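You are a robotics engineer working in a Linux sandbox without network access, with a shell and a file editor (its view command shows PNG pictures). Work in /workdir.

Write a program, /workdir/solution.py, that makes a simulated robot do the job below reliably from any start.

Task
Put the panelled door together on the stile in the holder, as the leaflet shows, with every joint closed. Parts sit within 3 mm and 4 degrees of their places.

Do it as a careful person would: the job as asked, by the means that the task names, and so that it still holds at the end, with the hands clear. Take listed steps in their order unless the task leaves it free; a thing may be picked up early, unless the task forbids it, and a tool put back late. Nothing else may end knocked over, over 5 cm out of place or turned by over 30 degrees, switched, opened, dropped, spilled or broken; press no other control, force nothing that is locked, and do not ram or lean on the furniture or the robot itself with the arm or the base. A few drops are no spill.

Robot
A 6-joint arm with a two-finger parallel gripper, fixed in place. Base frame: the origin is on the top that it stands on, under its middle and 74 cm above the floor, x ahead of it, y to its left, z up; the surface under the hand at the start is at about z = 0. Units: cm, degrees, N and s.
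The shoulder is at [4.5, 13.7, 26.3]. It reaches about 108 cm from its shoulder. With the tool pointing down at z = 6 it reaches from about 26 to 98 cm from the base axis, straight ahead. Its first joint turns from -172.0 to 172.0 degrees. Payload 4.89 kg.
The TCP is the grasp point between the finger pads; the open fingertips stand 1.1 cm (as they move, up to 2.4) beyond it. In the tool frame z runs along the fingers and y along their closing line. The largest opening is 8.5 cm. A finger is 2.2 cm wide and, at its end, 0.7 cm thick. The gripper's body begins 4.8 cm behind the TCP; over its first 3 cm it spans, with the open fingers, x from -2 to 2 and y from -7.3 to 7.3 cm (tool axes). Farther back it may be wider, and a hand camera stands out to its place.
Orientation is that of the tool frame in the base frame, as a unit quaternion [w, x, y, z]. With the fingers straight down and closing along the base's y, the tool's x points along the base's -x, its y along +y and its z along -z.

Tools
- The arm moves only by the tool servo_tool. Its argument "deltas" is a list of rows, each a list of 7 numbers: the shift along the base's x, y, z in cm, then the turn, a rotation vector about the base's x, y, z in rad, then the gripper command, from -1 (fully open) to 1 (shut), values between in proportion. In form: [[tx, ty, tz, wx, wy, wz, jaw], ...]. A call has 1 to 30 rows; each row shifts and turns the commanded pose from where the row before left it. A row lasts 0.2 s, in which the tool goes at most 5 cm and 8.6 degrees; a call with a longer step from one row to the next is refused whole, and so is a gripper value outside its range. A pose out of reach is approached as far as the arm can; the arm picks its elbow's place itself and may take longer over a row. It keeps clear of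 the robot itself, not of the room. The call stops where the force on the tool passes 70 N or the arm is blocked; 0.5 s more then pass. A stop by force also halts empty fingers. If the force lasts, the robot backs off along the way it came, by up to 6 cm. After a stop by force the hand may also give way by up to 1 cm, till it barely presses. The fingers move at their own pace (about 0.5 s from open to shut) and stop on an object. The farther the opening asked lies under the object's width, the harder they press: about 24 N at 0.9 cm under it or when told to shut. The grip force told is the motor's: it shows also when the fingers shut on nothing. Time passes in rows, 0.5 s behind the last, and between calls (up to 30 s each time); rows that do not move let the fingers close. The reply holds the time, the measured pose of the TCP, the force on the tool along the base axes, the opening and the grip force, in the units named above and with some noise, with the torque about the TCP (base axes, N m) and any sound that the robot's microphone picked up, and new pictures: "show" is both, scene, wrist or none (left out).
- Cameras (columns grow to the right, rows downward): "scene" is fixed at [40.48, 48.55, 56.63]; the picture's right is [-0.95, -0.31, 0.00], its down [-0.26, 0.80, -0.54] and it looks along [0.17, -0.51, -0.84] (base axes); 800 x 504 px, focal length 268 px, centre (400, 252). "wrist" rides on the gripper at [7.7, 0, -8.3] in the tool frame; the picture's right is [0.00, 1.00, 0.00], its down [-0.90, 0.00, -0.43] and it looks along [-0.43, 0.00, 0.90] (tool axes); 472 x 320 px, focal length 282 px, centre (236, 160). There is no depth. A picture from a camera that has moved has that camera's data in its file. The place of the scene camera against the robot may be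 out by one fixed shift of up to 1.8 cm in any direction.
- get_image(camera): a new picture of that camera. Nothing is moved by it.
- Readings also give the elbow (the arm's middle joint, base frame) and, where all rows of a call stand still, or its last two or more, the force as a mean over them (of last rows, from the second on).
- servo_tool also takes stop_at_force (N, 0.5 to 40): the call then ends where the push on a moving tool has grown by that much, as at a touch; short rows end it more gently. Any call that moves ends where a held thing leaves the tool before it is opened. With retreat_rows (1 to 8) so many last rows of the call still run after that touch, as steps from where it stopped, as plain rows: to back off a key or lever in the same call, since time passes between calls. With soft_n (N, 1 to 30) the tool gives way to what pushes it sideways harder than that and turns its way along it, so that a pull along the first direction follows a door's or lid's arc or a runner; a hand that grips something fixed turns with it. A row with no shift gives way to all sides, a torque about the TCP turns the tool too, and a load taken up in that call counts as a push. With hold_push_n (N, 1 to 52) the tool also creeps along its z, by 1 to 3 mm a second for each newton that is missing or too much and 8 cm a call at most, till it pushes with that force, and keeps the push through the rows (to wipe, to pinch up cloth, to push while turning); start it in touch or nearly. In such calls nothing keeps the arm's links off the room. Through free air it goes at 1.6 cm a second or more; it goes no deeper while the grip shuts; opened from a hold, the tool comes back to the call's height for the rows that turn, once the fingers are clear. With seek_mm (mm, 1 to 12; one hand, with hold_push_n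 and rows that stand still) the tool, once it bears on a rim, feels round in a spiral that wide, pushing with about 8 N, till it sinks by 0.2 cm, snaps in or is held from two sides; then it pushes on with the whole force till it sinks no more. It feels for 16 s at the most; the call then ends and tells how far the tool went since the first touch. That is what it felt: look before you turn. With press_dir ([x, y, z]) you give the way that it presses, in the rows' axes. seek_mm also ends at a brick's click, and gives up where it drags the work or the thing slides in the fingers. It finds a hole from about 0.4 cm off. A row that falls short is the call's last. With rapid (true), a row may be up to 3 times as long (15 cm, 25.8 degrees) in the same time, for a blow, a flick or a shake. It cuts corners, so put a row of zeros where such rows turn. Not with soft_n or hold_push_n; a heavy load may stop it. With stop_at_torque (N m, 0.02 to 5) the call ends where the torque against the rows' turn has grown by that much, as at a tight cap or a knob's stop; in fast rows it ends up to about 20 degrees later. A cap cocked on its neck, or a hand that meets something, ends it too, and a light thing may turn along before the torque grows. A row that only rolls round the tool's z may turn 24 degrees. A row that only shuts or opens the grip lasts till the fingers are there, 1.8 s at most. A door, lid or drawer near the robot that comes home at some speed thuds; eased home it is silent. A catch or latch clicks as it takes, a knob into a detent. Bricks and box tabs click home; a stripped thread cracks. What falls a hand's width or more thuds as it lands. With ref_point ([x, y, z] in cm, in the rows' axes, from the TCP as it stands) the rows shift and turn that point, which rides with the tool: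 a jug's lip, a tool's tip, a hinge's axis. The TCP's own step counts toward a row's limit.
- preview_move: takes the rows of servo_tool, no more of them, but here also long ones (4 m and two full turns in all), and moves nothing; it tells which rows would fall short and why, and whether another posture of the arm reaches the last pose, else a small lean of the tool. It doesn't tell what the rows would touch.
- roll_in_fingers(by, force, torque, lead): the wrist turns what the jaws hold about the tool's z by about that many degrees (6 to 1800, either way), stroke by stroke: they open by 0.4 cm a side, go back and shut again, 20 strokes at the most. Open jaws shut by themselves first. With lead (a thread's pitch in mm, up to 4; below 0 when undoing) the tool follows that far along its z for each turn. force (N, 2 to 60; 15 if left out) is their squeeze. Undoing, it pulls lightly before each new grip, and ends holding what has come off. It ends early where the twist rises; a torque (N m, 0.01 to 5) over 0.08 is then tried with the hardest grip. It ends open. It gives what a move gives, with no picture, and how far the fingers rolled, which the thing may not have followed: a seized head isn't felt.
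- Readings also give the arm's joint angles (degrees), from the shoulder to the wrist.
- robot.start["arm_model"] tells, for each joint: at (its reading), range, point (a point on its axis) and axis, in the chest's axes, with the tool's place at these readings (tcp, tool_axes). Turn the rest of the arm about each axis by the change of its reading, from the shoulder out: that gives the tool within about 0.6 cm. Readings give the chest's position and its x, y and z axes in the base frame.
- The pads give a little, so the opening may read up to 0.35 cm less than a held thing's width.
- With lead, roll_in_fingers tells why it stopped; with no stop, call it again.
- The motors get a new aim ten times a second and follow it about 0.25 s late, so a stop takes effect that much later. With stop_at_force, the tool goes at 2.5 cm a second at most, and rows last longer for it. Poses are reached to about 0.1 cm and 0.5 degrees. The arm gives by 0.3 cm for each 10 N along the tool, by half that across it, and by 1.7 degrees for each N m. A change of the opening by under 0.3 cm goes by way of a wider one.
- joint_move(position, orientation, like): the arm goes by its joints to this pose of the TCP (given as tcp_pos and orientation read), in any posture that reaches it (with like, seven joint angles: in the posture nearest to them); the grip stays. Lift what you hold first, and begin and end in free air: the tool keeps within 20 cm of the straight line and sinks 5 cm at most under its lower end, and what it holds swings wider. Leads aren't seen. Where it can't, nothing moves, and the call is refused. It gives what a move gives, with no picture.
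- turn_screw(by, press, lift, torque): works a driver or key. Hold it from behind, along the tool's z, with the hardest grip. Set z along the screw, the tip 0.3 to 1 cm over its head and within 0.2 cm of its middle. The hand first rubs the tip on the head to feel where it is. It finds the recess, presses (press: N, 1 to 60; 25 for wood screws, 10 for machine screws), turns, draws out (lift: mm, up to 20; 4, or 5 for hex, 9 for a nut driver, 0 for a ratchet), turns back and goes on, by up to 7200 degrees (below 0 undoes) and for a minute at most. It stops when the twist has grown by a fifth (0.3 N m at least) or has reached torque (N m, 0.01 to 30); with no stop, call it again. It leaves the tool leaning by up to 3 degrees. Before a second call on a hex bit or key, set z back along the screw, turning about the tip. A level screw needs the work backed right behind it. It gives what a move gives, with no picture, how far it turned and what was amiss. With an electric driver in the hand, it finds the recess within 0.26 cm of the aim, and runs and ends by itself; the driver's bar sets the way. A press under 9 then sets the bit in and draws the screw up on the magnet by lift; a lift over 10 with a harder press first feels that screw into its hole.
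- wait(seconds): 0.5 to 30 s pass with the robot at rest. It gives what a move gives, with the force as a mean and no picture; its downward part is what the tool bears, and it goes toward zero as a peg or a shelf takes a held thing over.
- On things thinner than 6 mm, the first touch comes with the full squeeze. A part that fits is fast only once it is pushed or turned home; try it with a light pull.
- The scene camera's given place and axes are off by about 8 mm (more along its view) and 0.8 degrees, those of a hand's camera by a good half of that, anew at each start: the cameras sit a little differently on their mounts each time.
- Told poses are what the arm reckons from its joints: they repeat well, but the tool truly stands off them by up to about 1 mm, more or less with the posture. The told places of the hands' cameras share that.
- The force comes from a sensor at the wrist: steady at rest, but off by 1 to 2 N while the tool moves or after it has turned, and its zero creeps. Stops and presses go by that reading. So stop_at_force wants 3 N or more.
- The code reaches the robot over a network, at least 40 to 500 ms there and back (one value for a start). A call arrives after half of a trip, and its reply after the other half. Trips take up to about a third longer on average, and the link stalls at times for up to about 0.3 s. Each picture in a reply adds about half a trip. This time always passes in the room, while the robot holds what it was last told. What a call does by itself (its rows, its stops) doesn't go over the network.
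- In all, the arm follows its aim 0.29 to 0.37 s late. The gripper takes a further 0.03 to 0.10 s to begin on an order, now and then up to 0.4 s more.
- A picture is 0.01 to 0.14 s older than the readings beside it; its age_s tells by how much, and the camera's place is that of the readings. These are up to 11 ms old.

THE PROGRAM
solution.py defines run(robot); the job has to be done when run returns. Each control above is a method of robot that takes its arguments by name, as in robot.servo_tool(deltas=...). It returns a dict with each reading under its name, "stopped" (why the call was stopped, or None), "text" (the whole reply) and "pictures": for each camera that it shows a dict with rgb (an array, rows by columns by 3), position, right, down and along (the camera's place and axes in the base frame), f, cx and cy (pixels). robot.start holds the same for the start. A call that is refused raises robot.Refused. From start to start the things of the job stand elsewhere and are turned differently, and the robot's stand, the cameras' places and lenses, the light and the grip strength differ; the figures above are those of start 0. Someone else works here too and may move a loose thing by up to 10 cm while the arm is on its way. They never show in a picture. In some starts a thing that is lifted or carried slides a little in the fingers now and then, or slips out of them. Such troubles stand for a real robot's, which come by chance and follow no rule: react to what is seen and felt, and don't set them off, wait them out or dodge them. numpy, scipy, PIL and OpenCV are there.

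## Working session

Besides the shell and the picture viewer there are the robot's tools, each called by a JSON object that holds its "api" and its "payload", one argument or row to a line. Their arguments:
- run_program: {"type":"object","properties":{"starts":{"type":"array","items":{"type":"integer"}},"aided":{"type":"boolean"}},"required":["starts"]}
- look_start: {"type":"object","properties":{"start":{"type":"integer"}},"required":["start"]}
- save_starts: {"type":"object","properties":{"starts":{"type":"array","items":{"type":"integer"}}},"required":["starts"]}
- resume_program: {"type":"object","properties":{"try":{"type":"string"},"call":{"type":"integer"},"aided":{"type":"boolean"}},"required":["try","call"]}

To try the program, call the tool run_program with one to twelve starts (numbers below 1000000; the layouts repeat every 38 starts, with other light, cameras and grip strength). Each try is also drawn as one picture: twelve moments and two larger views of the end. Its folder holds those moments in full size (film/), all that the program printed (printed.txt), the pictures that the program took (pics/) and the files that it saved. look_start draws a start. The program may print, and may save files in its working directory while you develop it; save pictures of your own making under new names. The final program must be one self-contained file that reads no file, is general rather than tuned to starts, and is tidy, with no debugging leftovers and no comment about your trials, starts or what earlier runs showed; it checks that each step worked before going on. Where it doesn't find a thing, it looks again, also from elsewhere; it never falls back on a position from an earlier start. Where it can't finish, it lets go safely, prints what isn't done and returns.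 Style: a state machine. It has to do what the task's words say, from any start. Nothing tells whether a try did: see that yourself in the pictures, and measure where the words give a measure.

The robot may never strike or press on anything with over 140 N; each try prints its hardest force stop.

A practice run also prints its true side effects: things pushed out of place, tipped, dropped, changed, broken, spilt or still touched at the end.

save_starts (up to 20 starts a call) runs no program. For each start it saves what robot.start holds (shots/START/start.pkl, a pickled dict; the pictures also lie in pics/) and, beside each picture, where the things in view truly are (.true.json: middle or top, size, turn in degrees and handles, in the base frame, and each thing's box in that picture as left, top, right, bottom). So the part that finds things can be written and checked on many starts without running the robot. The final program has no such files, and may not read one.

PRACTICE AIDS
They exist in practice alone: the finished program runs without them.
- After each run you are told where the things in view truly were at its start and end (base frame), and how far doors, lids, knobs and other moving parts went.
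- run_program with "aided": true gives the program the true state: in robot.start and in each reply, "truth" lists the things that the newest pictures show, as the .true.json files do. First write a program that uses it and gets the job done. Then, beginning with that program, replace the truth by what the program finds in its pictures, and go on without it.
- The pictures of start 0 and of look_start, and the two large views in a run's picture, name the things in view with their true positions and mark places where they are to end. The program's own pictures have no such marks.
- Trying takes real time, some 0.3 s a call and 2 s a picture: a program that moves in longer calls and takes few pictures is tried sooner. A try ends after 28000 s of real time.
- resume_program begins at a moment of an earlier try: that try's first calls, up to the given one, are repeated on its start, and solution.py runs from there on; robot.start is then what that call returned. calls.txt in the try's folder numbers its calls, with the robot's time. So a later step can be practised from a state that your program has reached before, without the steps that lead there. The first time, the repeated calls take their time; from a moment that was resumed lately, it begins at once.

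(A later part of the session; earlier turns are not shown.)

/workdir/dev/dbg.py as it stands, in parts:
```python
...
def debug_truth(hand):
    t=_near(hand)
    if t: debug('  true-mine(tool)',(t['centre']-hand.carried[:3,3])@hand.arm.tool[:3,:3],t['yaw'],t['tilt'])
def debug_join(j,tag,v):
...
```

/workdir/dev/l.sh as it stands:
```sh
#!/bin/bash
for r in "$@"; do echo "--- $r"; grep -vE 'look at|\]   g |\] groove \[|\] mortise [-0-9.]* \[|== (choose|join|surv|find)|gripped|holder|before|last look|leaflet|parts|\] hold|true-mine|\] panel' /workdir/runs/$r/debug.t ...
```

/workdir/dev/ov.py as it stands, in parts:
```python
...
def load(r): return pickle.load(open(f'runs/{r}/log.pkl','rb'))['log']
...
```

{"api": "run_program", "payload": {
  "starts": [3,7,11,18,36,15,16,17,19,20,21,22],
  "aided": true
}}

```text
start 3: the program ran to its end; ended at 1542 s after 779 calls; force stops 0; side effects: none; picture: runs/040_start3/film.png
truly, at the start (base frame, cm): door stile middle [44.0, -17.0, 1.0], turned -173.0 degrees; end rail middle [74.1, -28.4, 1.0], turned 179.0 degrees; end rail middle [92.0, -24.6, 1.0], turned -149.0 degrees; twin-grooved rail middle [80.6, -24.7, 1.0], turned 178.0 degrees; long walnut panel middle [14.0, -34.5, 8.6], turned 180.0 degrees; short walnut panel middle [14.0, -25.5, 8.6], turned 180.0 degrees; door stile middle [51.8, -25.1, 2.0], turned -1.0 degrees; leaflet middle [71.4, -51.3, 13.3], turned -180.0 degrees
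truly, at the end (base frame, cm): door stile middle [47.1, -30.0, 19.2], turned -180.0 degrees; end rail middle [31.6, -30.1, 11.2], turned 0.0 degrees; end rail middle [62.6, -30.0, 11.2], turned -180.0 degrees; twin-grooved rail middle [43.6, -30.0, 11.2], turned -180.0 degrees; long walnut panel middle [53.0, -30.0, 11.2], turned -180.0 degrees; short walnut panel middle [37.7, -30.0, 11.2], turned 180.0 degrees; door stile middle [47.1, -30.0, 3.2], turned -180.0 degrees; leaflet middle [71.4, -51.3, 13.3], turned -180.0 degrees
take: the stile slipped out of the fingers
take: the rail slipped out of the fingers
take: the stile slipped out of the fingers
take: the stile slipped out of the fingers
join: the stile slipped out of the fingers
The door is together, and every joint was felt closed.

start 7: the program ran to its end; ended at 1339 s after 605 calls; force stops 0; side effects: none; picture: runs/040_start7/film.png
truly, at the start (base frame, cm): door stile middle [17.2, 37.2, 1.0], turned -105.0 degrees; end rail middle [27.1, 66.1, 1.0], turned -90.0 degrees; end rail middle [23.9, 85.2, 1.0], turned -83.0 degrees; twin-grooved rail middle [29.9, 72.8, 1.0], turned -94.0 degrees; long walnut panel middle [34.5, 9.0, 8.6], turned -90.0 degrees; short walnut panel middle [25.5, 9.0, 8.6], turned -90.0 degrees; door stile middle [39.1, 43.1, 2.0], turned 99.0 degrees; leaflet middle [55.4, 71.1, 13.3], turned -91.0 degrees
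truly, at the end (base frame, cm): door stile middle [30.0, 42.0, 19.2], turned -90.0 degrees; end rail middle [30.0, 26.6, 11.2], turned 90.0 degrees; end rail middle [30.0, 57.5, 11.2], turned -90.0 degrees; twin-grooved rail middle [30.0, 38.5, 11.2], turned -90.0 degrees; long walnut panel middle [30.0, 48.0, 11.2], turned -90.0 degrees; short walnut panel middle [30.0, 32.6, 11.2], turned -90.0 degrees; door stile middle [30.0, 42.1, 3.2], turned -90.0 degrees; leaflet middle [55.4, 71.1, 13.3], turned -91.0 degrees
The door is together, and every joint was felt closed.

start 11: the program ran to its end; ended at 1303 s after 626 calls; force stops 0; side effects: none; picture: runs/040_start11/film.png
truly, at the start (base frame, cm): door stile middle [10.6, 47.1, 1.0], turned -76.0 degrees; end rail middle [20.2, 73.3, 1.0], turned -81.0 degrees; end rail middle [25.9, 90.7, 1.0], turned -86.0 degrees; twin-grooved rail middle [20.4, 82.1, 1.0], turned -78.0 degrees; long walnut panel middle [29.5, 14.0, 8.6], turned -90.0 degrees; short walnut panel middle [20.5, 14.0, 8.6], turned -90.0 degrees; door stile middle [39.4, 50.0, 2.0], turned 87.0 degrees
truly, at the end (base frame, cm): door stile middle [25.1, 47.1, 19.2], turned -90.0 degrees; end rail middle [25.1, 31.6, 11.2], turned 90.0 degrees; end rail middle [25.1, 62.6, 11.2], turned -90.0 degrees; twin-grooved rail middle [25.1, 43.6, 11.2], turned -90.0 degrees; long walnut panel middle [25.1, 53.0, 11.2], turned -90.0 degrees; short walnut panel middle [25.1, 37.6, 11.2], turned 90.0 degrees; door stile middle [25.1, 47.1, 3.2], turned -90.0 degrees; leaflet middle [52.4, 77.0, 13.3], turned -90.0 degrees
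take: the fingers did not close on the rail
The door is together, and every joint was felt closed.

start 18: the program ran to its end; ended at 1981 s after 877 calls; force stops 0; side effects: door stile is still touched; picture: runs/040_start18/film.png
truly, at the start (base frame, cm): door stile middle [34.2, 8.4, 1.0], turned -136.0 degrees; end rail middle [62.8, 24.5, 1.0], turned -143.0 degrees; end rail middle [77.5, 38.0, 1.0], turned -158.0 degrees; twin-grooved rail middle [63.1, 36.7, 1.0], turned -132.0 degrees; long walnut panel middle [27.2, -21.6, 8.6], turned -135.0 degrees; short walnut panel middle [20.9, -15.2, 8.6], turned -135.0 degrees; door stile middle [44.5, 9.6, 2.0], turned 43.0 degrees
truly, at the end (base frame, cm): door stile middle [32.5, -1.7, 5.5], turned -145.0 degrees; end rail middle [58.4, 16.0, 11.2], turned -134.0 degrees; end rail middle [36.4, -6.0, 11.2], turned 45.0 degrees; twin-grooved rail middle [44.9, 2.5, 11.2], turned 44.0 degrees; long walnut panel middle [51.7, 9.3, 11.2], turned -135.0 degrees; short walnut panel middle [40.7, -1.7, 11.2], turned 45.0 degrees; door stile middle [47.4, 5.0, 3.2], turned -135.0 degrees; leaflet middle [84.0, 11.6, 13.3], turned -138.0 degrees
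join: the rail slipped out of the fingers
take: the rail slipped out of the fingers
join: the long panel slipped out of the fingers
join: the first tenon is not in the stile's groove
join: the arm does not reach its pose
take: the stile slipped out of the fingers
join: the arm does not reach its pose
recover: the arm does not reach its pose
recover: the arm does not reach its pose
recover: the arm does not reach its pose
recover: the arm does not reach its pose
recover: the arm does not reach its pose
withdraw: the arm does not reach its pose
Not done: closing stile.

start 36: the program ran to its end; ended at 1279 s after 598 calls; force stops 0; side effects: none; picture: runs/040_start36/film.png
truly, at the start (base frame, cm): door stile middle [37.1, -8.1, 1.0], turned -35.0 degrees; end rail middle [21.0, 25.9, 1.0], turned -36.0 degrees; end rail middle [8.5, 38.6, 1.0], turned -23.0 degrees; twin-grooved rail middle [12.6, 28.7, 1.0], turned -52.0 degrees; long walnut panel middle [64.0, -15.2, 8.6], turned -45.0 degrees; short walnut panel middle [57.6, -21.6, 8.6], turned -45.0 degrees; door stile middle [37.5, 4.9, 3.2], turned -45.0 degrees; leaflet middle [38.4, 40.2, 13.3], turned -43.0 degrees
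truly, at the end (base frame, cm): door stile middle [37.5, 5.0, 19.2], turned -45.0 degrees; end rail middle [26.6, 15.9, 11.2], turned -45.0 degrees; end rail middle [48.5, -6.0, 11.2], turned 135.0 degrees; twin-grooved rail middle [40.0, 2.5, 11.2], turned 135.0 degrees; long walnut panel middle [33.3, 9.2, 11.2], turned -45.0 degrees; short walnut panel middle [44.1, -1.7, 11.2], turned -45.0 degrees; door stile middle [37.5, 5.0, 3.2], turned -45.0 degrees; leaflet middle [42.5, 41.6, 13.3], turned -47.0 degrees
take: the fingers did not close on the rail
survey: stopped in row 12: the arm was blocked; the commanded pose is now the measured one
The door is together, and every joint was felt closed.

start 15: the program ran to its end; ended at 1211 s after 578 calls; force stops 0; side effects: none; picture: runs/040_start15/film.png
truly, at the start (base frame, cm): door stile middle [17.8, 37.0, 1.0], turned -92.0 degrees; end rail middle [25.2, 61.3, 1.0], turned -89.0 degrees; end rail middle [27.1, 81.3, 1.0], turned -114.0 degrees; twin-grooved rail middle [30.4, 71.0, 1.0], turned -92.0 degrees; long walnut panel middle [34.5, 4.0, 8.6], turned -90.0 degrees; short walnut panel middle [25.5, 4.0, 8.6], turned -90.0 degrees; door stile middle [41.7, 23.6, 2.0], turned -95.0 degrees
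truly, at the end (base frame, cm): door stile middle [30.1, 37.0, 19.2], turned -90.0 degrees; end rail middle [30.0, 21.5, 11.2], turned 90.0 degrees; end rail middle [30.0, 52.5, 11.2], turned -90.0 degrees; twin-grooved rail middle [30.0, 33.5, 11.2], turned -90.0 degrees; long walnut panel middle [30.1, 43.1, 11.2], turned -90.0 degrees; short walnut panel middle [30.1, 27.6, 11.2], turned 90.0 degrees; door stile middle [30.0, 37.0, 3.2], turned -90.0 degrees
The door is together, and every joint was felt closed.

start 16: the program ran to its end; ended at 1100 s after 539 calls; force stops 0; side effects: none; picture: runs/040_start16/film.png
truly, at the start (base frame, cm): door stile middle [44.8, -17.2, 1.0], turned -171.0 degrees; end rail middle [69.8, -18.3, 1.0], turned -150.0 degrees; end rail middle [90.5, -26.2, 1.0], turned 149.0 degrees; twin-grooved rail middle [80.2, -31.7, 1.0], turned -180.0 degrees; long walnut panel middle [14.0, -34.5, 8.6], turned -180.0 degrees; short walnut panel middle [14.0, -25.5, 8.6], turned -180.0 degrees; door stile middle [47.0, -30.0, 3.2], turned -180.0 degrees
truly, at the end (base frame, cm): door stile middle [47.1, -30.0, 19.2], turned 180.0 degrees; end rail middle [31.6, -30.0, 11.2], turned 0.0 degrees; end rail middle [62.6, -30.0, 11.2], turned -180.0 degrees; twin-grooved rail middle [43.6, -30.0, 11.2], turned 180.0 degrees; long walnut panel middle [53.0, -30.0, 11.2], turned 180.0 degrees; short walnut panel middle [37.7, -30.0, 11.2], turned 180.0 degrees; door stile middle [47.1, -30.0, 3.2], turned 180.0 degrees
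The door is together, and every joint was felt closed.

start 17: the program ran to its end; ended at 1110 s after 584 calls; force stops 0; side effects: none; picture: runs/040_start17/film.png
truly, at the start (base frame, cm): door stile middle [15.6, 41.9, 1.0], turned -73.0 degrees; end rail middle [30.4, 72.0, 1.0], turned -96.0 degrees; end rail middle [19.5, 89.1, 1.0], turned -68.0 degrees; twin-grooved rail middle [24.0, 79.1, 1.0], turned -85.0 degrees; long walnut panel middle [34.5, 14.0, 8.6], turned -90.0 degrees; short walnut panel middle [25.5, 14.0, 8.6], turned -90.0 degrees; door stile middle [30.0, 47.0, 3.2], turned -90.0 degrees
truly, at the end (base frame, cm): door stile middle [30.0, 47.0, 19.2], turned -90.0 degrees; end rail middle [30.0, 31.6, 11.2], turned 90.0 degrees; end rail middle [30.0, 62.5, 11.2], turned -90.0 degrees; twin-grooved rail middle [30.0, 43.5, 11.2], turned -90.0 degrees; long walnut panel middle [30.0, 52.9, 11.2], turned -90.0 degrees; short walnut panel middle [30.1, 37.6, 11.2], turned -90.0 degrees; door stile middle [30.0, 47.0, 3.2], turned -90.0 degrees; leaflet middle [54.6, 75.9, 13.3], turned -89.0 degrees
join: the rail slipped out of the fingers
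The door is together, and every joint was felt closed.

start 19: the program ran to its end; ended at 1264 s after 549 calls; force stops 0; side effects: none; picture: runs/040_start19/film.png
truly, at the start (base frame, cm): door stile middle [16.5, 50.4, 1.0], turned -72.0 degrees; end rail middle [29.4, 74.7, 1.0], turned -89.0 degrees; end rail middle [27.0, 91.1, 1.0], turned -58.0 degrees; twin-grooved rail middle [29.0, 80.5, 1.0], turned -89.0 degrees; long walnut panel middle [34.5, 14.0, 8.6], turned -90.0 degrees; short walnut panel middle [25.5, 14.0, 8.6], turned -90.0 degrees; door stile middle [30.0, 47.0, 3.2], turned -90.0 degrees
truly, at the end (base frame, cm): door stile middle [30.1, 47.1, 19.2], turned -90.0 degrees; end rail middle [30.1, 31.6, 11.2], turned 90.0 degrees; end rail middle [30.1, 62.6, 11.2], turned -90.0 degrees; twin-grooved rail middle [30.1, 43.6, 11.2], turned 90.0 degrees; long walnut panel middle [30.0, 53.2, 11.2], turned -90.0 degrees; short walnut panel middle [30.0, 37.7, 11.2], turned -90.0 degrees; door stile middle [30.0, 47.1, 3.2], turned -90.0 degrees; leaflet middle [51.5, 75.0, 13.3], turned -82.0 degrees
The door is together, and every joint was felt closed.

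start 20: the program ran to its end; ended at 1033 s after 320 calls; force stops 0; side effects: none; picture: runs/040_start20/film.png
truly, at the start (base frame, cm): door stile middle [17.7, 40.0, 1.0], turned -93.0 degrees; end rail middle [32.0, 62.4, 1.0], turned -83.0 degrees; end rail middle [33.8, 81.9, 1.0], turned -119.0 degrees; twin-grooved rail middle [24.8, 71.1, 1.0], turned -91.0 degrees; long walnut panel middle [34.5, 4.0, 8.6], turned -90.0 degrees; short walnut panel middle [25.5, 4.0, 8.6], turned -90.0 degrees; door stile middle [44.1, 27.5, 2.0], turned -77.0 degrees
truly, at the end (base frame, cm): door stile middle [17.7, 40.0, 1.0], turned -93.0 degrees; end rail middle [13.7, 54.7, 1.0], turned 176.0 degrees; end rail middle [16.5, 54.0, 5.0], turned 152.0 degrees; twin-grooved rail middle [16.4, 53.6, 3.0], turned -180.0 degrees; long walnut panel middle [34.5, 4.0, 8.6], turned -90.0 degrees; short walnut panel middle [25.5, 4.0, 8.6], turned -90.0 degrees; door stile middle [48.8, 26.3, 2.0], turned 79.0 degrees
feel_for_part: the first stile was not found
feel_for_part: the first stile was not found
feel_for_part: the first stile was not found
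feel_for_part: the first stile was not found
feel_for_part: the first stile was not found
Not done: first stile, middle rail, end rail by the short panel, end rail by the long panel, long panel, short panel, closing stile.

start 21: the program ran to its end; ended at 1270 s after 663 calls; force stops 0; side effects: none; picture: runs/040_start21/film.png
truly, at the start (base frame, cm): door stile middle [18.8, 41.1, 1.0], turned -96.0 degrees; end rail middle [30.4, 63.6, 1.0], turned -81.0 degrees; end rail middle [22.5, 77.9, 1.0], turned -100.0 degrees; twin-grooved rail middle [29.0, 70.5, 1.0], turned -89.0 degrees; long walnut panel middle [34.5, 4.0, 8.6], turned -90.0 degrees; short walnut panel middle [25.5, 4.0, 8.6], turned -90.0 degrees; door stile middle [30.0, 37.0, 3.2], turned -90.0 degrees; leaflet middle [54.6, 61.1, 13.3], turned -94.0 degrees
truly, at the end (base frame, cm): door stile middle [30.0, 37.0, 19.2], turned -90.0 degrees; end rail middle [30.0, 52.5, 11.2], turned -90.0 degrees; end rail middle [30.0, 21.5, 11.2], turned 90.0 degrees; twin-grooved rail middle [30.0, 33.5, 11.2], turned 90.0 degrees; long walnut panel middle [30.0, 42.9, 11.2], turned -90.0 degrees; short walnut panel middle [30.0, 27.6, 11.2], turned 90.0 degrees; door stile middle [30.1, 37.0, 3.2], turned -90.0 degrees; leaflet middle [54.6, 61.1, 13.3], turned -94.0 degrees
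take: stopped in row 6: the force on the tool changed by as much as was asked; the commanded pose now lies on the row's line, as far along as the tool got
take: the stile slipped out of the fingers
join: the stile slipped out of the fingers
The door is together, and every joint was felt closed.

start 22: the program ran to its end; ended at 1317 s after 618 calls; force stops 0; side effects: none; picture: runs/040_start22/film.png
truly, at the start (base frame, cm): door stile middle [44.3, -16.6, 1.0], turned -170.0 degrees; end rail middle [71.6, -30.5, 1.0], turned 165.0 degrees; end rail middle [87.3, -19.9, 1.0], turned 175.0 degrees; twin-grooved rail middle [80.6, -26.5, 1.0], turned -178.0 degrees; long walnut panel middle [14.0, -34.5, 8.6], turned 180.0 degrees; short walnut panel middle [14.0, -25.5, 8.6], turned 180.0 degrees; door stile middle [34.8, -43.5, 2.0], turned -7.0 degrees
truly, at the end (base frame, cm): door stile middle [47.0, -30.0, 19.2], turned 180.0 degrees; end rail middle [62.5, -30.0, 11.2], turned 180.0 degrees; end rail middle [31.5, -30.0, 11.2], turned 0.0 degrees; twin-grooved rail middle [43.5, -30.0, 11.2], turned 180.0 degrees; long walnut panel middle [53.1, -30.0, 11.2], turned -180.0 degrees; short walnut panel middle [37.6, -30.0, 11.2], turned 180.0 degrees; door stile middle [47.0, -30.0, 3.2], turned -180.0 degrees; leaflet middle [78.2, -50.9, 13.3], turned 177.0 degrees
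take: the arm does not reach its pose
take: the arm does not reach its pose
The door is together, and every joint was felt closed.
```

```bash
cd /workdir; cp -r src src_bak_040; dev/l.sh 040_start20 | cut -c1-170 | head -40; grep -n "parts\|mortise\|groove\|look at" runs/040_start20/debug.txt | cut -c1-260 | head -24
```

```text
--- 040_start20
[6] calibrated 2 [29.94,36.99,-0.11] 1.0 0.62 [0.33,-0.52,0.4,0,-0.01,0.01]
[20] agree stile 0.56
[20] agree stile 0.56
[20] agree rail 0.72
[20] agree rail 0.83
[20] agree rail 0.78
[22] agree rail 0.56
[22] agree rail 0.59
[22] agree rail 0.61
[24] agree rail 0.62
[24] agree rail 0.6
[24] agree rail 0.54
[26] agree rail 0.48
[26] agree rail 0.58
[26] agree stile 0.59
[26] agree rail 0.41
[31] agree stile 0.66
[33] agree stile 0.61
[35] agree stile 0.57
[35] leaning stile 6 0.5 [17.83,40.06,0.85] [0.02,1.0,0.02]
[35] leaning stile 2 0.87 [43.73,27.47,2.56] [0.04,0.05,1.0]
[35] leaning stile 5 0.12 [28.15,36.17,1.51] [0.05,-0.26,0.96]
[35] leaning stile 5 0.23 [33.05,34.34,1.36] [0.05,-0.4,0.92]
[35] leaning stile 5 0.19 [33.12,34.64,0.72] [0.01,-0.24,0.97]
[35] leaning stile 4 0.2 [33.08,39.6,1.96] [0,-0.57,0.82]
[35] leaning stile 5 0.23 [28.19,39.55,1.84] [-0.06,-0.37,0.93]
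[35] leaning stile 5 0.21 [28.02,39.57,1.72] [-0.05,-0.26,0.96]
[35] leaning stile 3 0.42 [10.91,97.54,7.1] [-0.07,0.57,0.82]
[35] leaning stile 4 0.16 [28.07,46.48,0.59] [-0.02,-0.11,0.99]
[35] leaning stile 3 0.23 [30.45,-24.23,1.68] [-0.02,0.52,0.86]
[35] leaning stile 5 0.14 [33.03,34.62,1.38] [0.05,-0.39,0.92]
[35] leaning rail 5 0.29 [28.79,51.08,1.91] [0.81,-0.59,0.03]
[35] leaning rail 5 0.59 [24.57,71.48,-0.08] [0.06,1.0,0.01]
[35] leaning rail 6 0.42 [31.52,62.47,0.52] [0.02,1.0,-0.01]
[35] leaning rail 6 0.42 [31.52,62.47,0.52] [0.02,1.0,-0.01]
[35] leaning rail 5 0.14 [28.94,5.99,4.15] [0.18,0.95,0.26]
[35] leaning rail 3 0.66 [33.78,82.06,0.69] [0,1.0,0.02]
[35] leaning rail 5 0.26 [55.64,52.72,2.86] [0.68,0.42,-0.6]
[35] leaning rail 5 0.31 [27.49,22.34,1.34] [1.0,0.08,0.06]
50:[35] parts ('long panel', [34.5, 3.9, 8.4]) ('short panel', [25.4, 4.1, 8.4]) ('stile', [43.7, 27.5, 2.6]) ('rail', [33.8, 82.1, 0.7])
104:[80] parts ('long panel', [34.5, 4.0, 8.4]) ('short panel', [25.4, 4.1, 8.4]) ('rail', [33.5, 81.7, 0.9]) ('rail', [31.5, 62.2, 0.8]) ('rail', [24.5, 71.0, 0.3])
158:[125] parts ('long panel', [34.5, 4.0, 8.4]) ('short panel', [25.4, 4.1, 8.4]) ('rail', [33.5, 81.7, 0.9]) ('rail', [24.5, 71.0, 0.2])
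204:[170] parts ('long panel', [34.5, 4.0, 8.4]) ('short panel', [25.4, 4.1, 8.4]) ('rail', [33.5, 81.7, 0.9])
246:[196] parts ('long panel', [34.4, 3.8, 8.4]) ('short panel', [25.4, 4.0, 8.4]) ('rail', [33.8, 81.8, 0.3])
283:[241] parts ('long panel', [34.5, 4.0, 8.4]) ('short panel', [25.4, 4.1, 8.4])
321:[267] parts ('long panel', [34.5, 3.9, 8.4]) ('short panel', [25.4, 4.0, 8.4])
359:[293] parts ('long panel', [34.5, 3.9, 8.4]) ('short panel', [25.4, 4.0, 8.4])
397:[319] parts ('long panel', [34.5, 3.8, 8.4]) ('short panel', [25.4, 4.0, 8.4])
```

```bash
cd /workdir && for s in 3 18 17 21; do echo "--- $s"; grep -n -B2 "held thing left" runs/040_start$s/trace.txt | sed -E 's/ M=\[[^]]*\]//; s/ F=\[[^]]*\]//; s/true-mine\(tool\)//; s/^[0-9]+[-:]//; s/stopped in //; s/: the held thing left the tool//' | cut -c1-170; done
```

```text
--- 3
565 t=1153.2 servo 4 [] p=[52.9,-16.14,3.21] g=4.11/0.6  
566 t=1154.9 servo 4 [] p=[52.9,-16.14,3.21] g=3.99/28.4  
567 t=1157.1 servo 5 [] p=[52.93,-16.16,5.18] g=0.0/16.2 ['row 5'] =[-1.23,0.0,1.5] y-173.0 t90 z[0.0,2.0]
--
592 t=1210.8 servo 4 [] p=[46.56,-16.98,5.19] g=3.99/28.6  =[0.17,0.09,-0.0] y-173.0 t90 z[2.0,4.0]
593 t=1212.3 servo 4 [] p=[46.54,-16.95,10.66] g=3.99/29.3  =[0.17,-0.04,-0.03] y-173.0 t90 z[7.5,9.5]
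594 t=1215.3 servo 30 [] p=[53.55,-0.95,13.89] g=0.0/17.4 ['row 12'] =[1.22,-13.97,2.78] y170.0 t90 z[0.0,2.0]
--- 18
203 t=480.1 servo 5 [] p=[63.23,23.88,4.84] g=4.0/26.8  =[-0.09,0.05,0.06] y-143.0 t90 z[2.0,4.0]
204 t=481.8 servo 4 [] p=[63.22,23.88,10.4] g=3.96/0.0  =[2.87,0.03,5.13] y-143.0 t90 z[1.7,3.7]
205 t=483.0 servo 30 [] p=[63.22,23.88,10.38] g=0.0/17.1 ['row 1'] =[3.78,0.07,6.54] y-142.0 t90 z[0.0,2.0]
--
365 t=875.4 servo 5 [] p=[27.07,-21.48,14.7] g=1.39/27.0  =[0.08,-0.03,0.0] y-135.0 t0 z[3.8,17.3]
366 t=877.1 servo 4 [] p=[27.09,-21.5,20.21] g=1.39/27.3  =[0.01,0.02,0.01] y-135.0 t0 z[9.3,22.8]
367 t=880.5 servo 18 [] p=[46.58,-6.44,29.02] g=0.0/20.4 ['heard: thud','row 13'] =[5.03,-7.52,13.75] y45.0 t0 z[3.2,19.2]
--
827 t=1856.0 servo 4 [] p=[35.44,10.24,3.26] g=4.17/0.3  
828 t=1858.3 servo 4 [] p=[35.41,10.25,3.27] g=4.0/26.3  
829 t=1860.7 servo 5 [] p=[35.39,10.27,5.19] g=0.0/21.4 ['row 5'] =[-0.18,0.05,1.95] y-136.0 t90 z[0.0,2.0]
--- 17
163 t=342.9 servo 5 [] p=[18.54,88.61,4.56] g=4.0/43.0  =[0.18,0.01,0.09] y-68.0 t90 z[2.0,4.0]
164 t=344.4 servo 4 [] p=[18.57,88.61,10.09] g=4.0/42.6  =[0.14,-0.0,0.09] y-68.0 t90 z[7.5,9.5]
165 t=346.8 servo 25 [] p=[24.82,83.82,13.17] g=0.0/23.1 ['heard: thud','row 9'] =[-6.59,-6.79,7.64] y-58.0 t90 z[0.0,2.0]
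--- 21
444 t=896.0 servo 5 [] p=[19.37,44.64,5.36] g=4.0/43.0  =[0.2,0.04,-0.01] y-94.0 t90 z[1.9,4.0]
445 t=897.5 servo 4 [] p=[19.42,44.7,10.83] g=4.0/42.4  =[0.13,-0.01,0.03] y-94.0 t90 z[7.4,9.5]
446 t=900.8 servo 30 [] p=[15.53,37.37,17.55] g=0.0/23.2 ['heard: thud','row 13'] =[-10.28,7.59,8.31] y-112.0 t90 z[0.0,2.0]
```

```bash
cd /workdir && cat > dev/tr.sh <<'EOF'
#!/bin/bash
# tr.sh run from to
awk -v a=$2 -v b=$3 '$1>=a && $1<=b' /workdir/runs/$1/trace.txt | sed -E 's/ t=[0-9.]+ servo//; s/true-mine\(tool\)//; s/stopped in //; s/: the held thing left the tool/ LEFT/; s/ \[\] / /' | cut -c1-${4:-190}
EOF
chmod +x dev/tr.sh; grep -E "TROUBLE|== take|EVENT" runs/040_start3/debug.txt | cut -c1-120; grep -E "TROUBLE|== take|EVENT|== rearr" runs/040_start18/debug.txt | cut -c1-120;  grep -E "TROUBLE|== take|EVENT|== rearr" runs/040_start21/debug.txt | cut -c1-120
```

```text
[72] == take first stile 0.56 1.0 1.0 [0,0,-1.0]
[83] TROUBLE the stile slipped out of the fingers
[109] == take first stile 0.54 1.0 1.0 [0,0,-1.0]
[188] == take middle rail 1.26 1.0 1.0 [0,0.71,-0.71]
[231] == take end rail by the short panel 2.39 1.0 1.0 [0,-0.8,-0.6]
[243] TROUBLE the rail slipped out of the fingers
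[260] == take end rail by the short panel 2.53 1.0 1.0 [0,-0.8,-0.6]
[304] == take end rail by the long panel 2.13 1.0 1.0 [0,0.71,-0.71]
[354] == take long panel 1.07 1.0 1.0 [0,0,-1.0]
[442] == take short panel 1.8 1.0 1.0 [-0.26,0,-0.97]
[532] == take closing stile 7.6 1.0 1.0 [-0.71,-0.71,-0.0]
[542] TROUBLE the stile slipped out of the fingers
[557] == take closing stile 9.01 1.0 1.0 [-0.71,-0.71,-0.0]
[567] EVENT ['stopped in row 5: the held thing left the tool']
[567] TROUBLE the stile slipped out of the fingers
[582] == take closing stile 9.1 1.0 -1.0 [0,-1.0,-0.0]
[594] EVENT ['stopped in row 12: the held thing left the tool']
[594] TROUBLE the stile slipped out of the fingers
[609] == take closing stile 7.55 1.0 1.0 [-0.71,-0.71,-0.0]
[27] == rearrange first stile
[62] == take first stile 0.9 1.0 1.0 [0,0,-1.0]
[144] == take middle rail 1.28 1.0 1.0 [0,-0.71,-0.71]
[191] == take end rail by the short panel 8.01 1.0 1.0 [0,0.87,-0.5]
[205] EVENT ['stopped in row 1: the held thing left the tool']
[205] TROUBLE the rail slipped out of the fingers
[222] == take end rail by the short panel 8.32 1.0 1.0 [0,0.87,-0.5]
[271] == take end rail by the long panel 2.09 1.0 1.0 [0,-0.8,-0.6]
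[283] TROUBLE the rail slipped out of the fingers
[300] == take end rail by the long panel 2.17 1.0 1.0 [0,-0.8,-0.6]
[355] == take long panel 1.24 1.0 1.0 [0,0,-1.0]
[367] EVENT ['heard: thud', 'stopped in row 13: the held thing left the tool']
[367] TROUBLE the long panel slipped out of the fingers
[518] == take short panel 8.33 -1.0 1.0 [0,0,-1.0]
[644] == take closing stile 7.32 1.0 1.0 [-0.71,-0.71,-0.0]
[761] TROUBLE the first tenon is not in the stile's groove
[783] == take closing stile 9.43 1.0 1.0 [-0.5,-0.87,-0.0]
[797] TROUBLE the arm does not reach its pose
[819] == take closing stile 9.65 1.0 -1.0 [0,-1.0,-0.0]
[829] EVENT ['stopped in row 5: the held thing left the tool']
[829] TROUBLE the stile slipped out of the fingers
[844] == take closing stile 9.75 1.0 -1.0 [0,-1.0,-0.0]
[860] TROUBLE the arm does not reach its pose
[862] TROUBLE the arm does not reach its pose
[864] TROUBLE the arm does not reach its pose
[866] TROUBLE the arm does not reach its pose
[868] TROUBLE the arm does not reach its pose
[870] TROUBLE the arm does not reach its pose
[877] TROUBLE the arm does not reach its pose
[59] == take middle rail 1.28 1.0 1.0 [0,-0.71,-0.71]
[105] == take end rail by the short panel 8.15 1.0 1.0 [0,0.87,-0.5]
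[114] TROUBLE stopped in row 6: the force on the tool changed by as much as was asked; the commanded pose now lies on th
[131] == take end rail by the short panel 8.33 1.0 1.0 [0,0.87,-0.5]
[180] == take end rail by the long panel 1.05 1.0 1.0 [0,0.71,-0.71]
[228] == take long panel 1.26 1.0 1.0 [0,0,-1.0]
[315] == take short panel 9.18 -1.0 1.0 [0.26,0,-0.97]
[408] == take closing stile 6.76 1.0 1.0 [-0.71,-0.71,-0.0]
[419] TROUBLE the stile slipped out of the fingers
[434] == take closing stile 7.43 1.0 1.0 [-0.5,-0.87,-0.0]
[446] EVENT ['heard: thud', 'stopped in row 13: the held thing left the tool']
[446] TROUBLE the stile slipped out of the fingers
[461] == take closing stile 6.83 1.0 1.0 [-0.71,-0.71,-0.0]
```

```bash
cd /workdir && dev/tr.sh 040_start3 81 83; dev/tr.sh 040_start3 241 243; dev/tr.sh 040_start3 540 542;  dev/tr.sh 040_start3 566 567; echo; dev/tr.sh 040_start18 202 204; dev/tr.sh 040_start18 281 283; echo; dev/tr.sh 040_start21 417 419; echo;  dev/tr.sh 040_start18 793 800 230; dev/tr.sh 040_start18 856 866 230
```

```text
81 4 p=[55.14,-2.11,4.72] F=[-1.1,0.8,1.9] M=[-0.01,0.14,-0.11] g=2.01/29.0  
82 5 p=[55.11,-2.2,6.7] F=[-0.5,-0.3,-2.2] M=[0.06,-0.06,-0.01] g=2.01/28.9  =[-0.12,-0.07,-0.06] y-164.0 t0 z[2.0,6.0]
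83 4 p=[55.12,-2.17,12.25] F=[-0.8,0.1,-0.6] M=[0.01,-0.08,0.01] g=0.0/23.0  =[-0.08,0.98,7.39] y-164.0 t5 z[0.0,4.2]
241 4 p=[74.32,-27.65,2.65] F=[-0.5,0.6,1.0] M=[-0.04,-0.08,0.08] g=3.99/28.8  
242 4 p=[74.3,-27.65,4.61] F=[-0.9,1.0,-1.1] M=[-0.15,-0.09,0.1] g=3.99/28.7  =[0.09,-0.03,-0.03] y179.0 t90 z[2.0,4.0]
243 4 p=[74.27,-27.67,10.18] F=[0.3,1.1,-0.4] M=[-0.16,0.03,-0.01] g=0.0/15.8  =[-4.58,-0.19,5.93] y163.0 t90 z[0.0,2.0]
540 4 p=[47.53,-16.76,3.29] F=[-0.9,0.5,-0.5] M=[-0.04,-0.02,0.03] g=4.11/0.7  
541 4 p=[47.54,-16.75,3.3] F=[-0.9,0.4,-0.8] M=[-0.02,-0.07,-0.01] g=3.99/28.7  
542 5 p=[47.54,-16.74,5.23] F=[0.4,-0.5,-1.6] M=[0.01,0.2,-0.04] g=0.0/15.5  =[-1.17,0.05,1.5] y-173.0 t90 z[0.0,2.0]
566 4 p=[52.9,-16.14,3.21] F=[1.0,-0.2,0.9] M=[0.0,0.25,-0.1] g=3.99/28.4  
567 5 p=[52.93,-16.16,5.18] F=[1.4,-1.4,-1.1] M=[0.12,0.25,-0.14] g=0.0/16.2 ['row 5 LEFT'] =[-1.23,0.0,1.5] y-173.0 t90 z[0.0,2.0]

202 4 p=[63.23,23.87,2.86] F=[0.6,0.3,0.7] M=[-0.07,0.02,0.04] g=4.0/26.4  
203 5 p=[63.23,23.88,4.84] F=[0.3,0.4,-0.8] M=[-0.06,0.02,0.02] g=4.0/26.8  =[-0.09,0.05,0.06] y-143.0 t90 z[2.0,4.0]
204 4 p=[63.22,23.88,10.4] F=[0.5,-0.1,0.0] M=[0.03,0.06,0.01] g=3.96/0.0  =[2.87,0.03,5.13] y-143.0 t90 z[1.7,3.7]
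281 4 p=[63.19,23.61,2.75] F=[0.2,0.3,0.8] M=[-0.05,0.05,0.05] g=4.0/27.5  
282 5 p=[63.2,23.63,4.75] F=[-0.2,0.2,-1.7] M=[0.04,0.03,-0.01] g=4.0/26.6  =[0.05,-0.04,0.08] y-141.0 t90 z[2.0,4.0]
283 4 p=[63.21,23.62,10.3] F=[0.0,0.1,0.0] M=[0.0,0.02,-0.01] g=0.0/14.2  =[-4.83,1.93,5.84] y-130.0 t90 z[0.0,2.0]

417 4 p=[19.17,44.65,3.27] F=[-0.2,-0.3,0.1] M=[-0.08,-0.02,0.02] g=4.0/42.4  
418 5 p=[19.2,44.66,5.26] F=[-0.3,-0.4,-2.2] M=[0.08,-0.02,0.01] g=4.0/43.1  =[0.17,-0.09,0.02] y-96.0 t90 z[2.0,4.0]
419 4 p=[19.19,44.59,10.72] F=[-0.5,-0.2,-0.8] M=[-0.04,-0.03,0.04] g=0.0/22.4  =[-5.39,-0.4,5.01] y-94.0 t90 z[0.0,2.0]

793 5 p=[37.86,12.42,5.54] F=[-0.1,0.4,-2.1] M=[0.02,-0.08,0.01] g=4.0/27.4  =[-0.09,0.03,0.01] y-135.0 t90 z[2.0,4.0]
794 4 p=[37.88,12.41,11.07] F=[-0.2,0.4,-2.6] M=[-0.02,-0.05,0.02] g=4.0/26.9  =[-0.06,0.04,-0.04] y-135.0 t90 z[7.5,9.6]
795 30 p=[44.47,7.56,25.44] F=[-0.8,-1.8,-4.3] M=[-0.25,-0.01,0.04] g=4.0/26.9 ["out of reach,approached as far as the arm can: row 26 (row 26: the arm would meet the robot's body; short by 1.2 cm and 5.0 degrees)"] =[0.04,0.04,-0
796 5 p=[44.46,7.56,25.44] F=[-0.8,-1.7,-4.2] M=[-0.24,0.0,0.03] g=4.0/26.6 ["out of reach,approached as far as the arm can: row 1 (row 1: the arm would meet the robot's body; short by 0.6 cm and 3.0 degrees)"] =[0.03,0.04,-0.03] 
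797 5 p=[44.46,7.56,25.44] F=[-0.8,-2.2,-4.2] M=[-0.22,0.0,0.06] g=4.0/26.9 ["out of reach,approached as far as the arm can: row 1 (row 1: the arm would meet the robot's body; short by 0.6 cm and 3.0 degrees)"] =[0.03,0.04,-0.03] 
798 8 [2] p=[44.46,7.56,25.44] F=[0.1,0.0,-2.2] M=[0.05,-0.06,-0.02] g=4.0/26.7  =[0.03,0.04,-0.03] y-146.0 t170 z[22.4,28.1]
799 3 p=[44.47,7.58,26.47] F=[0.5,-0.2,-2.3] M=[0.02,-0.05,-0.08] g=4.0/26.6  =[0.04,0.07,-0.01] y-146.0 t170 z[23.4,29.1]
800 26 p=[37.9,12.43,11.08] F=[0.7,1.8,0.9] M=[0.02,-0.23,0.17] g=4.0/27.0  =[-0.07,0.01,0.06] y-135.0 t90 z[7.5,9.5]
856 30 p=[36.82,32.84,42.09] F=[0.1,4.3,1.0] M=[-0.09,0.12,-0.05] g=3.96/26.5  =[-13.39,0.13,-7.26] y-27.0 t122 z[12.0,43.8]
857 30 p=[49.55,9.89,32.4] F=[-0.2,-0.8,0.4] M=[0.33,-0.03,0.18] g=4.0/26.9  =[-14.19,-0.21,-5.93] y-134.0 t155 z[16.2,34.4]
858 8 p=[46.51,7.77,30.33] F=[-0.4,-0.6,-0.9] M=[0.23,-0.22,0.15] g=4.0/26.3 ["out of reach,approached as far as the arm can: row 4 (row 4: the arm would meet the robot's body; short by 0.7 cm and 3.0 degrees)"] =[-14.13,-0.17,-5.
859 3 p=[46.51,7.77,30.34] F=[-0.8,-0.5,-0.6] M=[0.27,-0.2,0.16] g=4.0/27.2 ["out of reach,approached as far as the arm can: row 1 (row 1: the arm would meet the robot's body; short by 3.2 cm and 3.0 degrees)"] =[-14.13,-0.2,-5.95
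860 3 p=[46.51,7.77,30.34] F=[-1.0,-0.5,-0.8] M=[0.25,-0.21,0.21] g=4.0/27.0 ["out of reach,approached as far as the arm can: row 1 (row 1: the arm would meet the robot's body; short by 3.2 cm and 3.0 degrees)"] =[-14.13,-0.2,-5.9
861 8 [2] p=[46.51,7.77,30.34] F=[0.2,0.5,-1.9] M=[0.17,-0.26,-0.08] g=4.0/26.9  =[-14.13,-0.2,-5.95] y-145.0 t170 z[22.7,32.4]
862 3 p=[46.52,7.78,30.72] F=[-0.1,-0.1,-2.0] M=[0.16,-0.29,0.0] g=4.0/26.9 ["out of reach,approached as far as the arm can: row 2 (row 2: the arm would meet the robot's body; short by 0.3 cm and 0.0 degrees)"] =[-14.15,-0.28,-5.9
863 8 [2] p=[46.52,7.78,30.72] F=[0.1,0.1,-1.7] M=[0.21,-0.23,-0.01] g=4.0/26.9  =[-14.15,-0.28,-5.95] y-145.0 t170 z[23.1,32.8]
864 3 p=[46.52,7.78,30.72] F=[0.1,0.2,-1.9] M=[0.17,-0.25,-0.03] g=4.0/27.2 ["out of reach,approached as far as the arm can: row 1 (row 1: the arm would meet the robot's body; short by 0.3 cm and 0.0 degrees)"] =[-14.15,-0.28,-5.9
865 8 [2] p=[46.52,7.78,30.72] F=[0.1,-0.5,-1.5] M=[0.21,-0.22,0.04] g=4.0/26.7  =[-14.15,-0.28,-5.95] y-145.0 t170 z[23.1,32.8]
866 3 p=[46.52,7.78,30.72] F=[0.0,0.0,-1.6] M=[0.21,-0.22,0.0] g=4.0/26.0 ["out of reach,approached as far as the arm can: row 1 (row 1: the arm would meet the robot's body; short by 0.3 cm and 0.0 degrees)"] =[-14.15,-0.28,-5.95]
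```

```bash
cd /workdir && ls runs/040_start18 dev; sed -n 795,796p runs/040_start18/calls.txt | cut -c1-300; grep -h "out of reach\|blocked" runs/040_start{22,36,3,7,11,15,16,17,19,21}/trace.txt | cut -c1-260; grep -E "TROUBLE|== take|EVENT|== rearr" runs/040_start22/debug.txt | cut -c1-120; grep -E "TROUBLE|== take|EVENT|== rearr" runs/040_start36/debug.txt | cut -c1-120; grep -E "TROUBLE|== take|EVENT|== rearr" runs/040_start11/debug.txt | cut -c1-120
```

```text
dev:
b.sh
base.py
build.sh
dbg.py
dims.py
ed.py
l.sh
list.py
mont.py
ov.py
r.sh
rec.py
s.sh
show.py
t_cal.py
t_cal2.py
t_cal3.py
t_fake.py
t_find.py
t_fit.py
t_groove.py
t_hold.py
t_pan.py
t_plan.py
t_rack.py
t_scene.py
t_scoop.py
t_self.py
t_self2.py
t_self3.py
t_stand.py
t_why.py
t_why2.py
tr.sh
truthutil.py
x_collect.py
x_cross.py
x_drop.py
x_force.py
x_grip.py
x_play.py
x_prev.py
x_proto.py
x_run.py
x_scoop.py
x_swing.py
x_thick.py
x_win.py

runs/040_start18:
calls.txt
debug.txt
film
film.png
log.pkl
pics
printed.txt
snap.pkl
solution.py
trace.txt
795 1781.5 s servo_tool
796 1782.6 s servo_tool
155 t=351.9 servo 17 [] p=[71.26,-29.96,10.11] F=[0.8,3.8,-1.2] M=[-0.47,0.18,0.03] g=8.51/0.1 ["out of reach,approached as far as the arm can: row 16 (row 16: the arm would meet the robot's body; short by 1.0 cm and 2.0 degrees)"] 
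156 t=353.0 servo 2 [] p=[71.26,-30.0,10.12] F=[0.8,3.9,-1.2] M=[-0.46,0.17,0.04] g=8.51/0.1 ["out of reach,approached as far as the arm can: row 1 (row 1: the arm would meet the robot's body; short by 0.9 cm and 2.0 degrees)"] 
157 t=354.1 servo 2 [] p=[71.26,-30.0,10.12] F=[0.8,4.1,-1.3] M=[-0.49,0.17,0.05] g=8.51/0.0 ["out of reach,approached as far as the arm can: row 1 (row 1: the arm would meet the robot's body; short by 0.9 cm and 2.0 degrees)"] 
170 t=390.6 servo 27 [] p=[86.44,-20.37,11.91] F=[0.6,4.0,-1.4] M=[-0.5,0.13,-0.01] g=8.51/0.1 ["out of reach,approached as far as the arm can: row 25 (row 25: the arm would meet the robot's body; short by 1.5 cm and 1.0 degrees)"] 
171 t=391.7 servo 2 [] p=[86.43,-20.41,11.94] F=[0.7,4.5,-1.7] M=[-0.58,0.14,0.0] g=8.51/0.1 ["out of reach,approached as far as the arm can: row 1 (row 1: the arm would meet the robot's body; short by 2.9 cm and 1.0 degrees)"] 
172 t=392.8 servo 2 [] p=[86.43,-20.41,11.94] F=[1.1,4.7,-1.7] M=[-0.58,0.17,-0.06] g=8.51/0.1 ["out of reach,approached as far as the arm can: row 1 (row 1: the arm would meet the robot's body; short by 2.9 cm and 1.0 degrees)"] 
114 t=262.1 servo 29 [] p=[33.85,35.34,13.77] F=[-0.1,-0.8,0.5] M=[0.12,-0.02,-0.05] g=8.51/0.0 ['the wrist leant on something,up to 43 N','hardest press of base,trunk or arm so far: 39 N','stops so far: 1','stopped in row 12: the arm was blocked'] 
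[26] == take first stile 0.77 1.0 1.0 [0,0,-1.0]
[110] == take middle rail 1.25 1.0 1.0 [0,0.71,-0.71]
[153] == take end rail by the short panel 5.61 1.0 1.0 [0,-0.5,-0.87]
[157] TROUBLE the arm does not reach its pose
[169] == take end rail by the short panel 6.06 1.0 1.0 [0,-0.5,-0.87]
[172] TROUBLE the arm does not reach its pose
[184] == take end rail by the short panel 7.11 1.0 1.0 [0,0.71,-0.71]
[228] == take end rail by the long panel 2.12 1.0 1.0 [0,-0.8,-0.6]
[277] == take long panel 1.07 1.0 1.0 [0,0,-1.0]
[365] == take short panel 1.8 1.0 1.0 [-0.26,0,-0.97]
[456] == take closing stile 7.59 1.0 1.0 [-0.71,-0.71,-0.0]
[56] == take middle rail 0.98 1.0 1.0 [0,0.71,-0.71]
[100] == take end rail by the short panel 1.38 1.0 1.0 [0,0.71,-0.71]
[110] TROUBLE the fingers did not close on the rail
[114] TROUBLE stopped in row 12: the arm was blocked; the commanded pose is now the measured one
[131] == take end rail by the short panel 1.52 1.0 1.0 [0,0.71,-0.71]
[174] == rearrange end rail by the long panel
[209] == take end rail by the long panel 3.71 1.0 1.0 [0,0.71,-0.71]
[262] == take long panel 1.02 1.0 1.0 [0,0,-1.0]
[350] == take short panel 0.58 1.0 1.0 [0,0,-1.0]
[446] == take closing stile 5.0 1.0 1.0 [0.26,-0.97,-0.0]
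[28] == take first stile 0.79 1.0 1.0 [0,0,-1.0]
[108] == take middle rail 1.35 1.0 1.0 [0,0.71,-0.71]
[149] == take end rail by the short panel 1.36 1.0 1.0 [0,-0.71,-0.71]
[159] TROUBLE the fingers did not close on the rail
[176] == take end rail by the short panel 1.44 1.0 1.0 [0,-0.71,-0.71]
[223] == take end rail by the long panel 1.26 1.0 1.0 [0,0.71,-0.71]
[269] == take long panel 1.27 1.0 1.0 [0,0,-1.0]
[362] == take short panel 9.17 -1.0 1.0 [0,0,-1.0]
[460] == take closing stile 5.11 1.0 1.0 [-0.5,-0.87,-0.0]
```

```bash
cd /workdir && grep -E "leaflet|parts" runs/040_start36/debug.txt | cut -c1-260; dev/tr.sh 040_start36 107 116 150; cat dev/t_self3.py | head -40; head -30 dev/x_prev.py; python3 - <<'EOF'
import pickle,numpy as np
for r,ns in (('040_start36',(90,125)),('040_start11',(145,166)),('040_start21',(100,120))):
  for e in pickle.load(open(f'runs/{r}/log.pkl','rb'))['log']:
    if ns[0]<=e['n']<=ns[1]: print(r[-2:],e['n'],[(t['name'][:5],np.round(t['centre'],1).tolist(),t['yaw']) for t in e['truth'] if ('rail' in t['name'] and t['centre'][2]<5) or 'leaf' in t['name']])
EOF
```

```text
[12] leaflet [37.59,38.92,13.13] 0.8
[24] parts ('stile', [37.4, -8.3, 0.9]) ('rail', [21.0, 25.5, 0.9]) ('rail', [12.6, 28.2, 0.9]) ('rail', [8.5, 38.5, 0.9]) ('long panel', [64.1, -15.3, 8.4]) ('short panel', [57.7, -21.7, 8.4])
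[127] parts ('long panel', [64.0, -15.3, 8.4]) ('short panel', [57.7, -21.7, 8.4]) ('stile', [37.4, -8.3, 0.9]) ('rail', [21.0, 25.5, 0.9]) ('rail', [3.7, 45.8, 0.9])
[207] parts ('long panel', [64.0, -15.3, 8.4]) ('short panel', [57.7, -21.7, 8.4]) ('stile', [37.4, -8.3, 0.9]) ('rail', [57.3, 5.4, 0.9])
107 2 p=[8.94,39.49,5.03] F=[2.6,2.9,-3.6] M=[-0.59,0.29,-0.09] g=5.06/0.0  
108 9 [6] p=[8.94,39.5,2.55] F=[0.3,-0.3,0.2] M=[0.04,0.03,-0.04] g=5.06/0.0  
109 4 p=[8.94,39.5,2.54] F=[0.4,-0.2,0.1] M=[0.03,0.03,-0.05] g=4.13/0.0  
110 4 p=[8.94,39.5,2.54] F=[0.0,0.0,0.3] M=[0.03,-0.01,0.0] g=0.0/21.2  
111 4 p=[8.94,39.5,2.54] F=[0.0,-0.2,0.1] M=[0.02,-0.01,0.0] g=0.99/0.2  
112 5 p=[8.96,39.49,8.52] F=[0.0,-0.3,-0.7] M=[-0.04,0.02,-0.04] g=0.99/0.1  
113 4 p=[8.96,39.49,8.5] F=[0.2,-0.4,-0.8] M=[-0.03,0.04,-0.05] g=8.51/0.0  
114 29 p=[33.85,35.34,13.77] F=[-0.1,-0.8,0.5] M=[0.12,-0.02,-0.05] g=8.51/0.0 ['the wrist leant on something,up to 43 N','hardest press of base,trunk
115 21 p=[61.45,-18.66,31.07] F=[-1.0,-0.8,1.1] M=[0.12,-0.13,-0.04] g=8.51/0.0 ['hardest press of base,trunk or arm so far: 39 N','stops so far: 1'] 
116 get_image {'camera': 'wrist'}
exec(open('dev/t_self2.py').read().split("go,gb=")[0])
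n1=n2=0
for f in glob.glob('runs/012_*/prev.pkl'):
    for Q,t in pickle.load(open(f,'rb')):
        m=re.search(r'\(row (\d+): ',t); n=int(m.group(1)) if m else 31
        g=groups(Q); d=g['el','post']
        if d[:n].min()<-6 and n1<3: n1+=1; print(n,d.round().astype(int).tolist(),Q[[8,min(n,30)]].round().tolist(),t[:60])
        if n<31 and n2<6 and min(v[n] for v in g.values())>2.5 : n2+=1; print('  ',n,Q[n].round(),sorted((round(v[n],1).item(),x) for x,v in g.items())[:2],t[t.find('short by'):][:40])
def run(robot):
    robot=_R[0]=_Rec(robot)
    b=Bench(); hand=Hand(robot,b); arm=hand.arm
    for eye in ([45,42,62],[58,5,60],[25,58,55]):
        debug(hand.look([[-10,-10,35],[-10,-10,80]],[np.array(eye)+[0,0,z] for z in (0,-10,10,-20)]) is not None)
    _finish(robot)
36 103 [('end r', [21.0, 25.9, 1.0], -36.0), ('end r', [8.5, 38.6, 1.0], -23.0), ('leafl', [38.4, 40.2, 13.3], -43.0)]
36 116 [('end r', [21.0, 25.9, 1.0], -36.0), ('end r', [3.8, 46.0, 1.0], -20.0)]
36 118 [('end r', [21.0, 25.9, 1.0], -36.0), ('end r', [3.8, 46.0, 1.0], -20.0)]
36 121 [('end r', [21.0, 25.9, 1.0], -36.0), ('end r', [3.8, 46.0, 1.0], -20.0)]
36 123 [('end r', [21.0, 25.9, 1.0], -36.0), ('end r', [3.8, 46.0, 1.0], -20.0)]
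36 125 [('end r', [21.0, 25.9, 1.0], -36.0), ('end r', [3.8, 46.0, 1.0], -20.0)]
11 152 [('end r', [20.2, 73.3, 1.0], -81.0), ('end r', [25.9, 90.7, 1.0], -86.0), ('leafl', [52.4, 77.0, 13.3], -90.0)]
11 164 [('end r', [29.1, 77.1, 1.0], -74.0), ('end r', [25.9, 90.7, 1.0], -86.0)]
11 166 [('end r', [29.1, 77.1, 1.0], -74.0), ('end r', [25.9, 90.7, 1.0], -86.0)]
21 109 [('end r', [30.4, 63.6, 1.0], -81.0), ('end r', [22.5, 77.9, 1.0], -100.0), ('leafl', [54.6, 61.1, 13.3], -94.0)]
21 119 [('end r', [36.4, 68.8, 1.0], -85.0), ('end r', [22.5, 77.9, 1.0], -100.0)]
```

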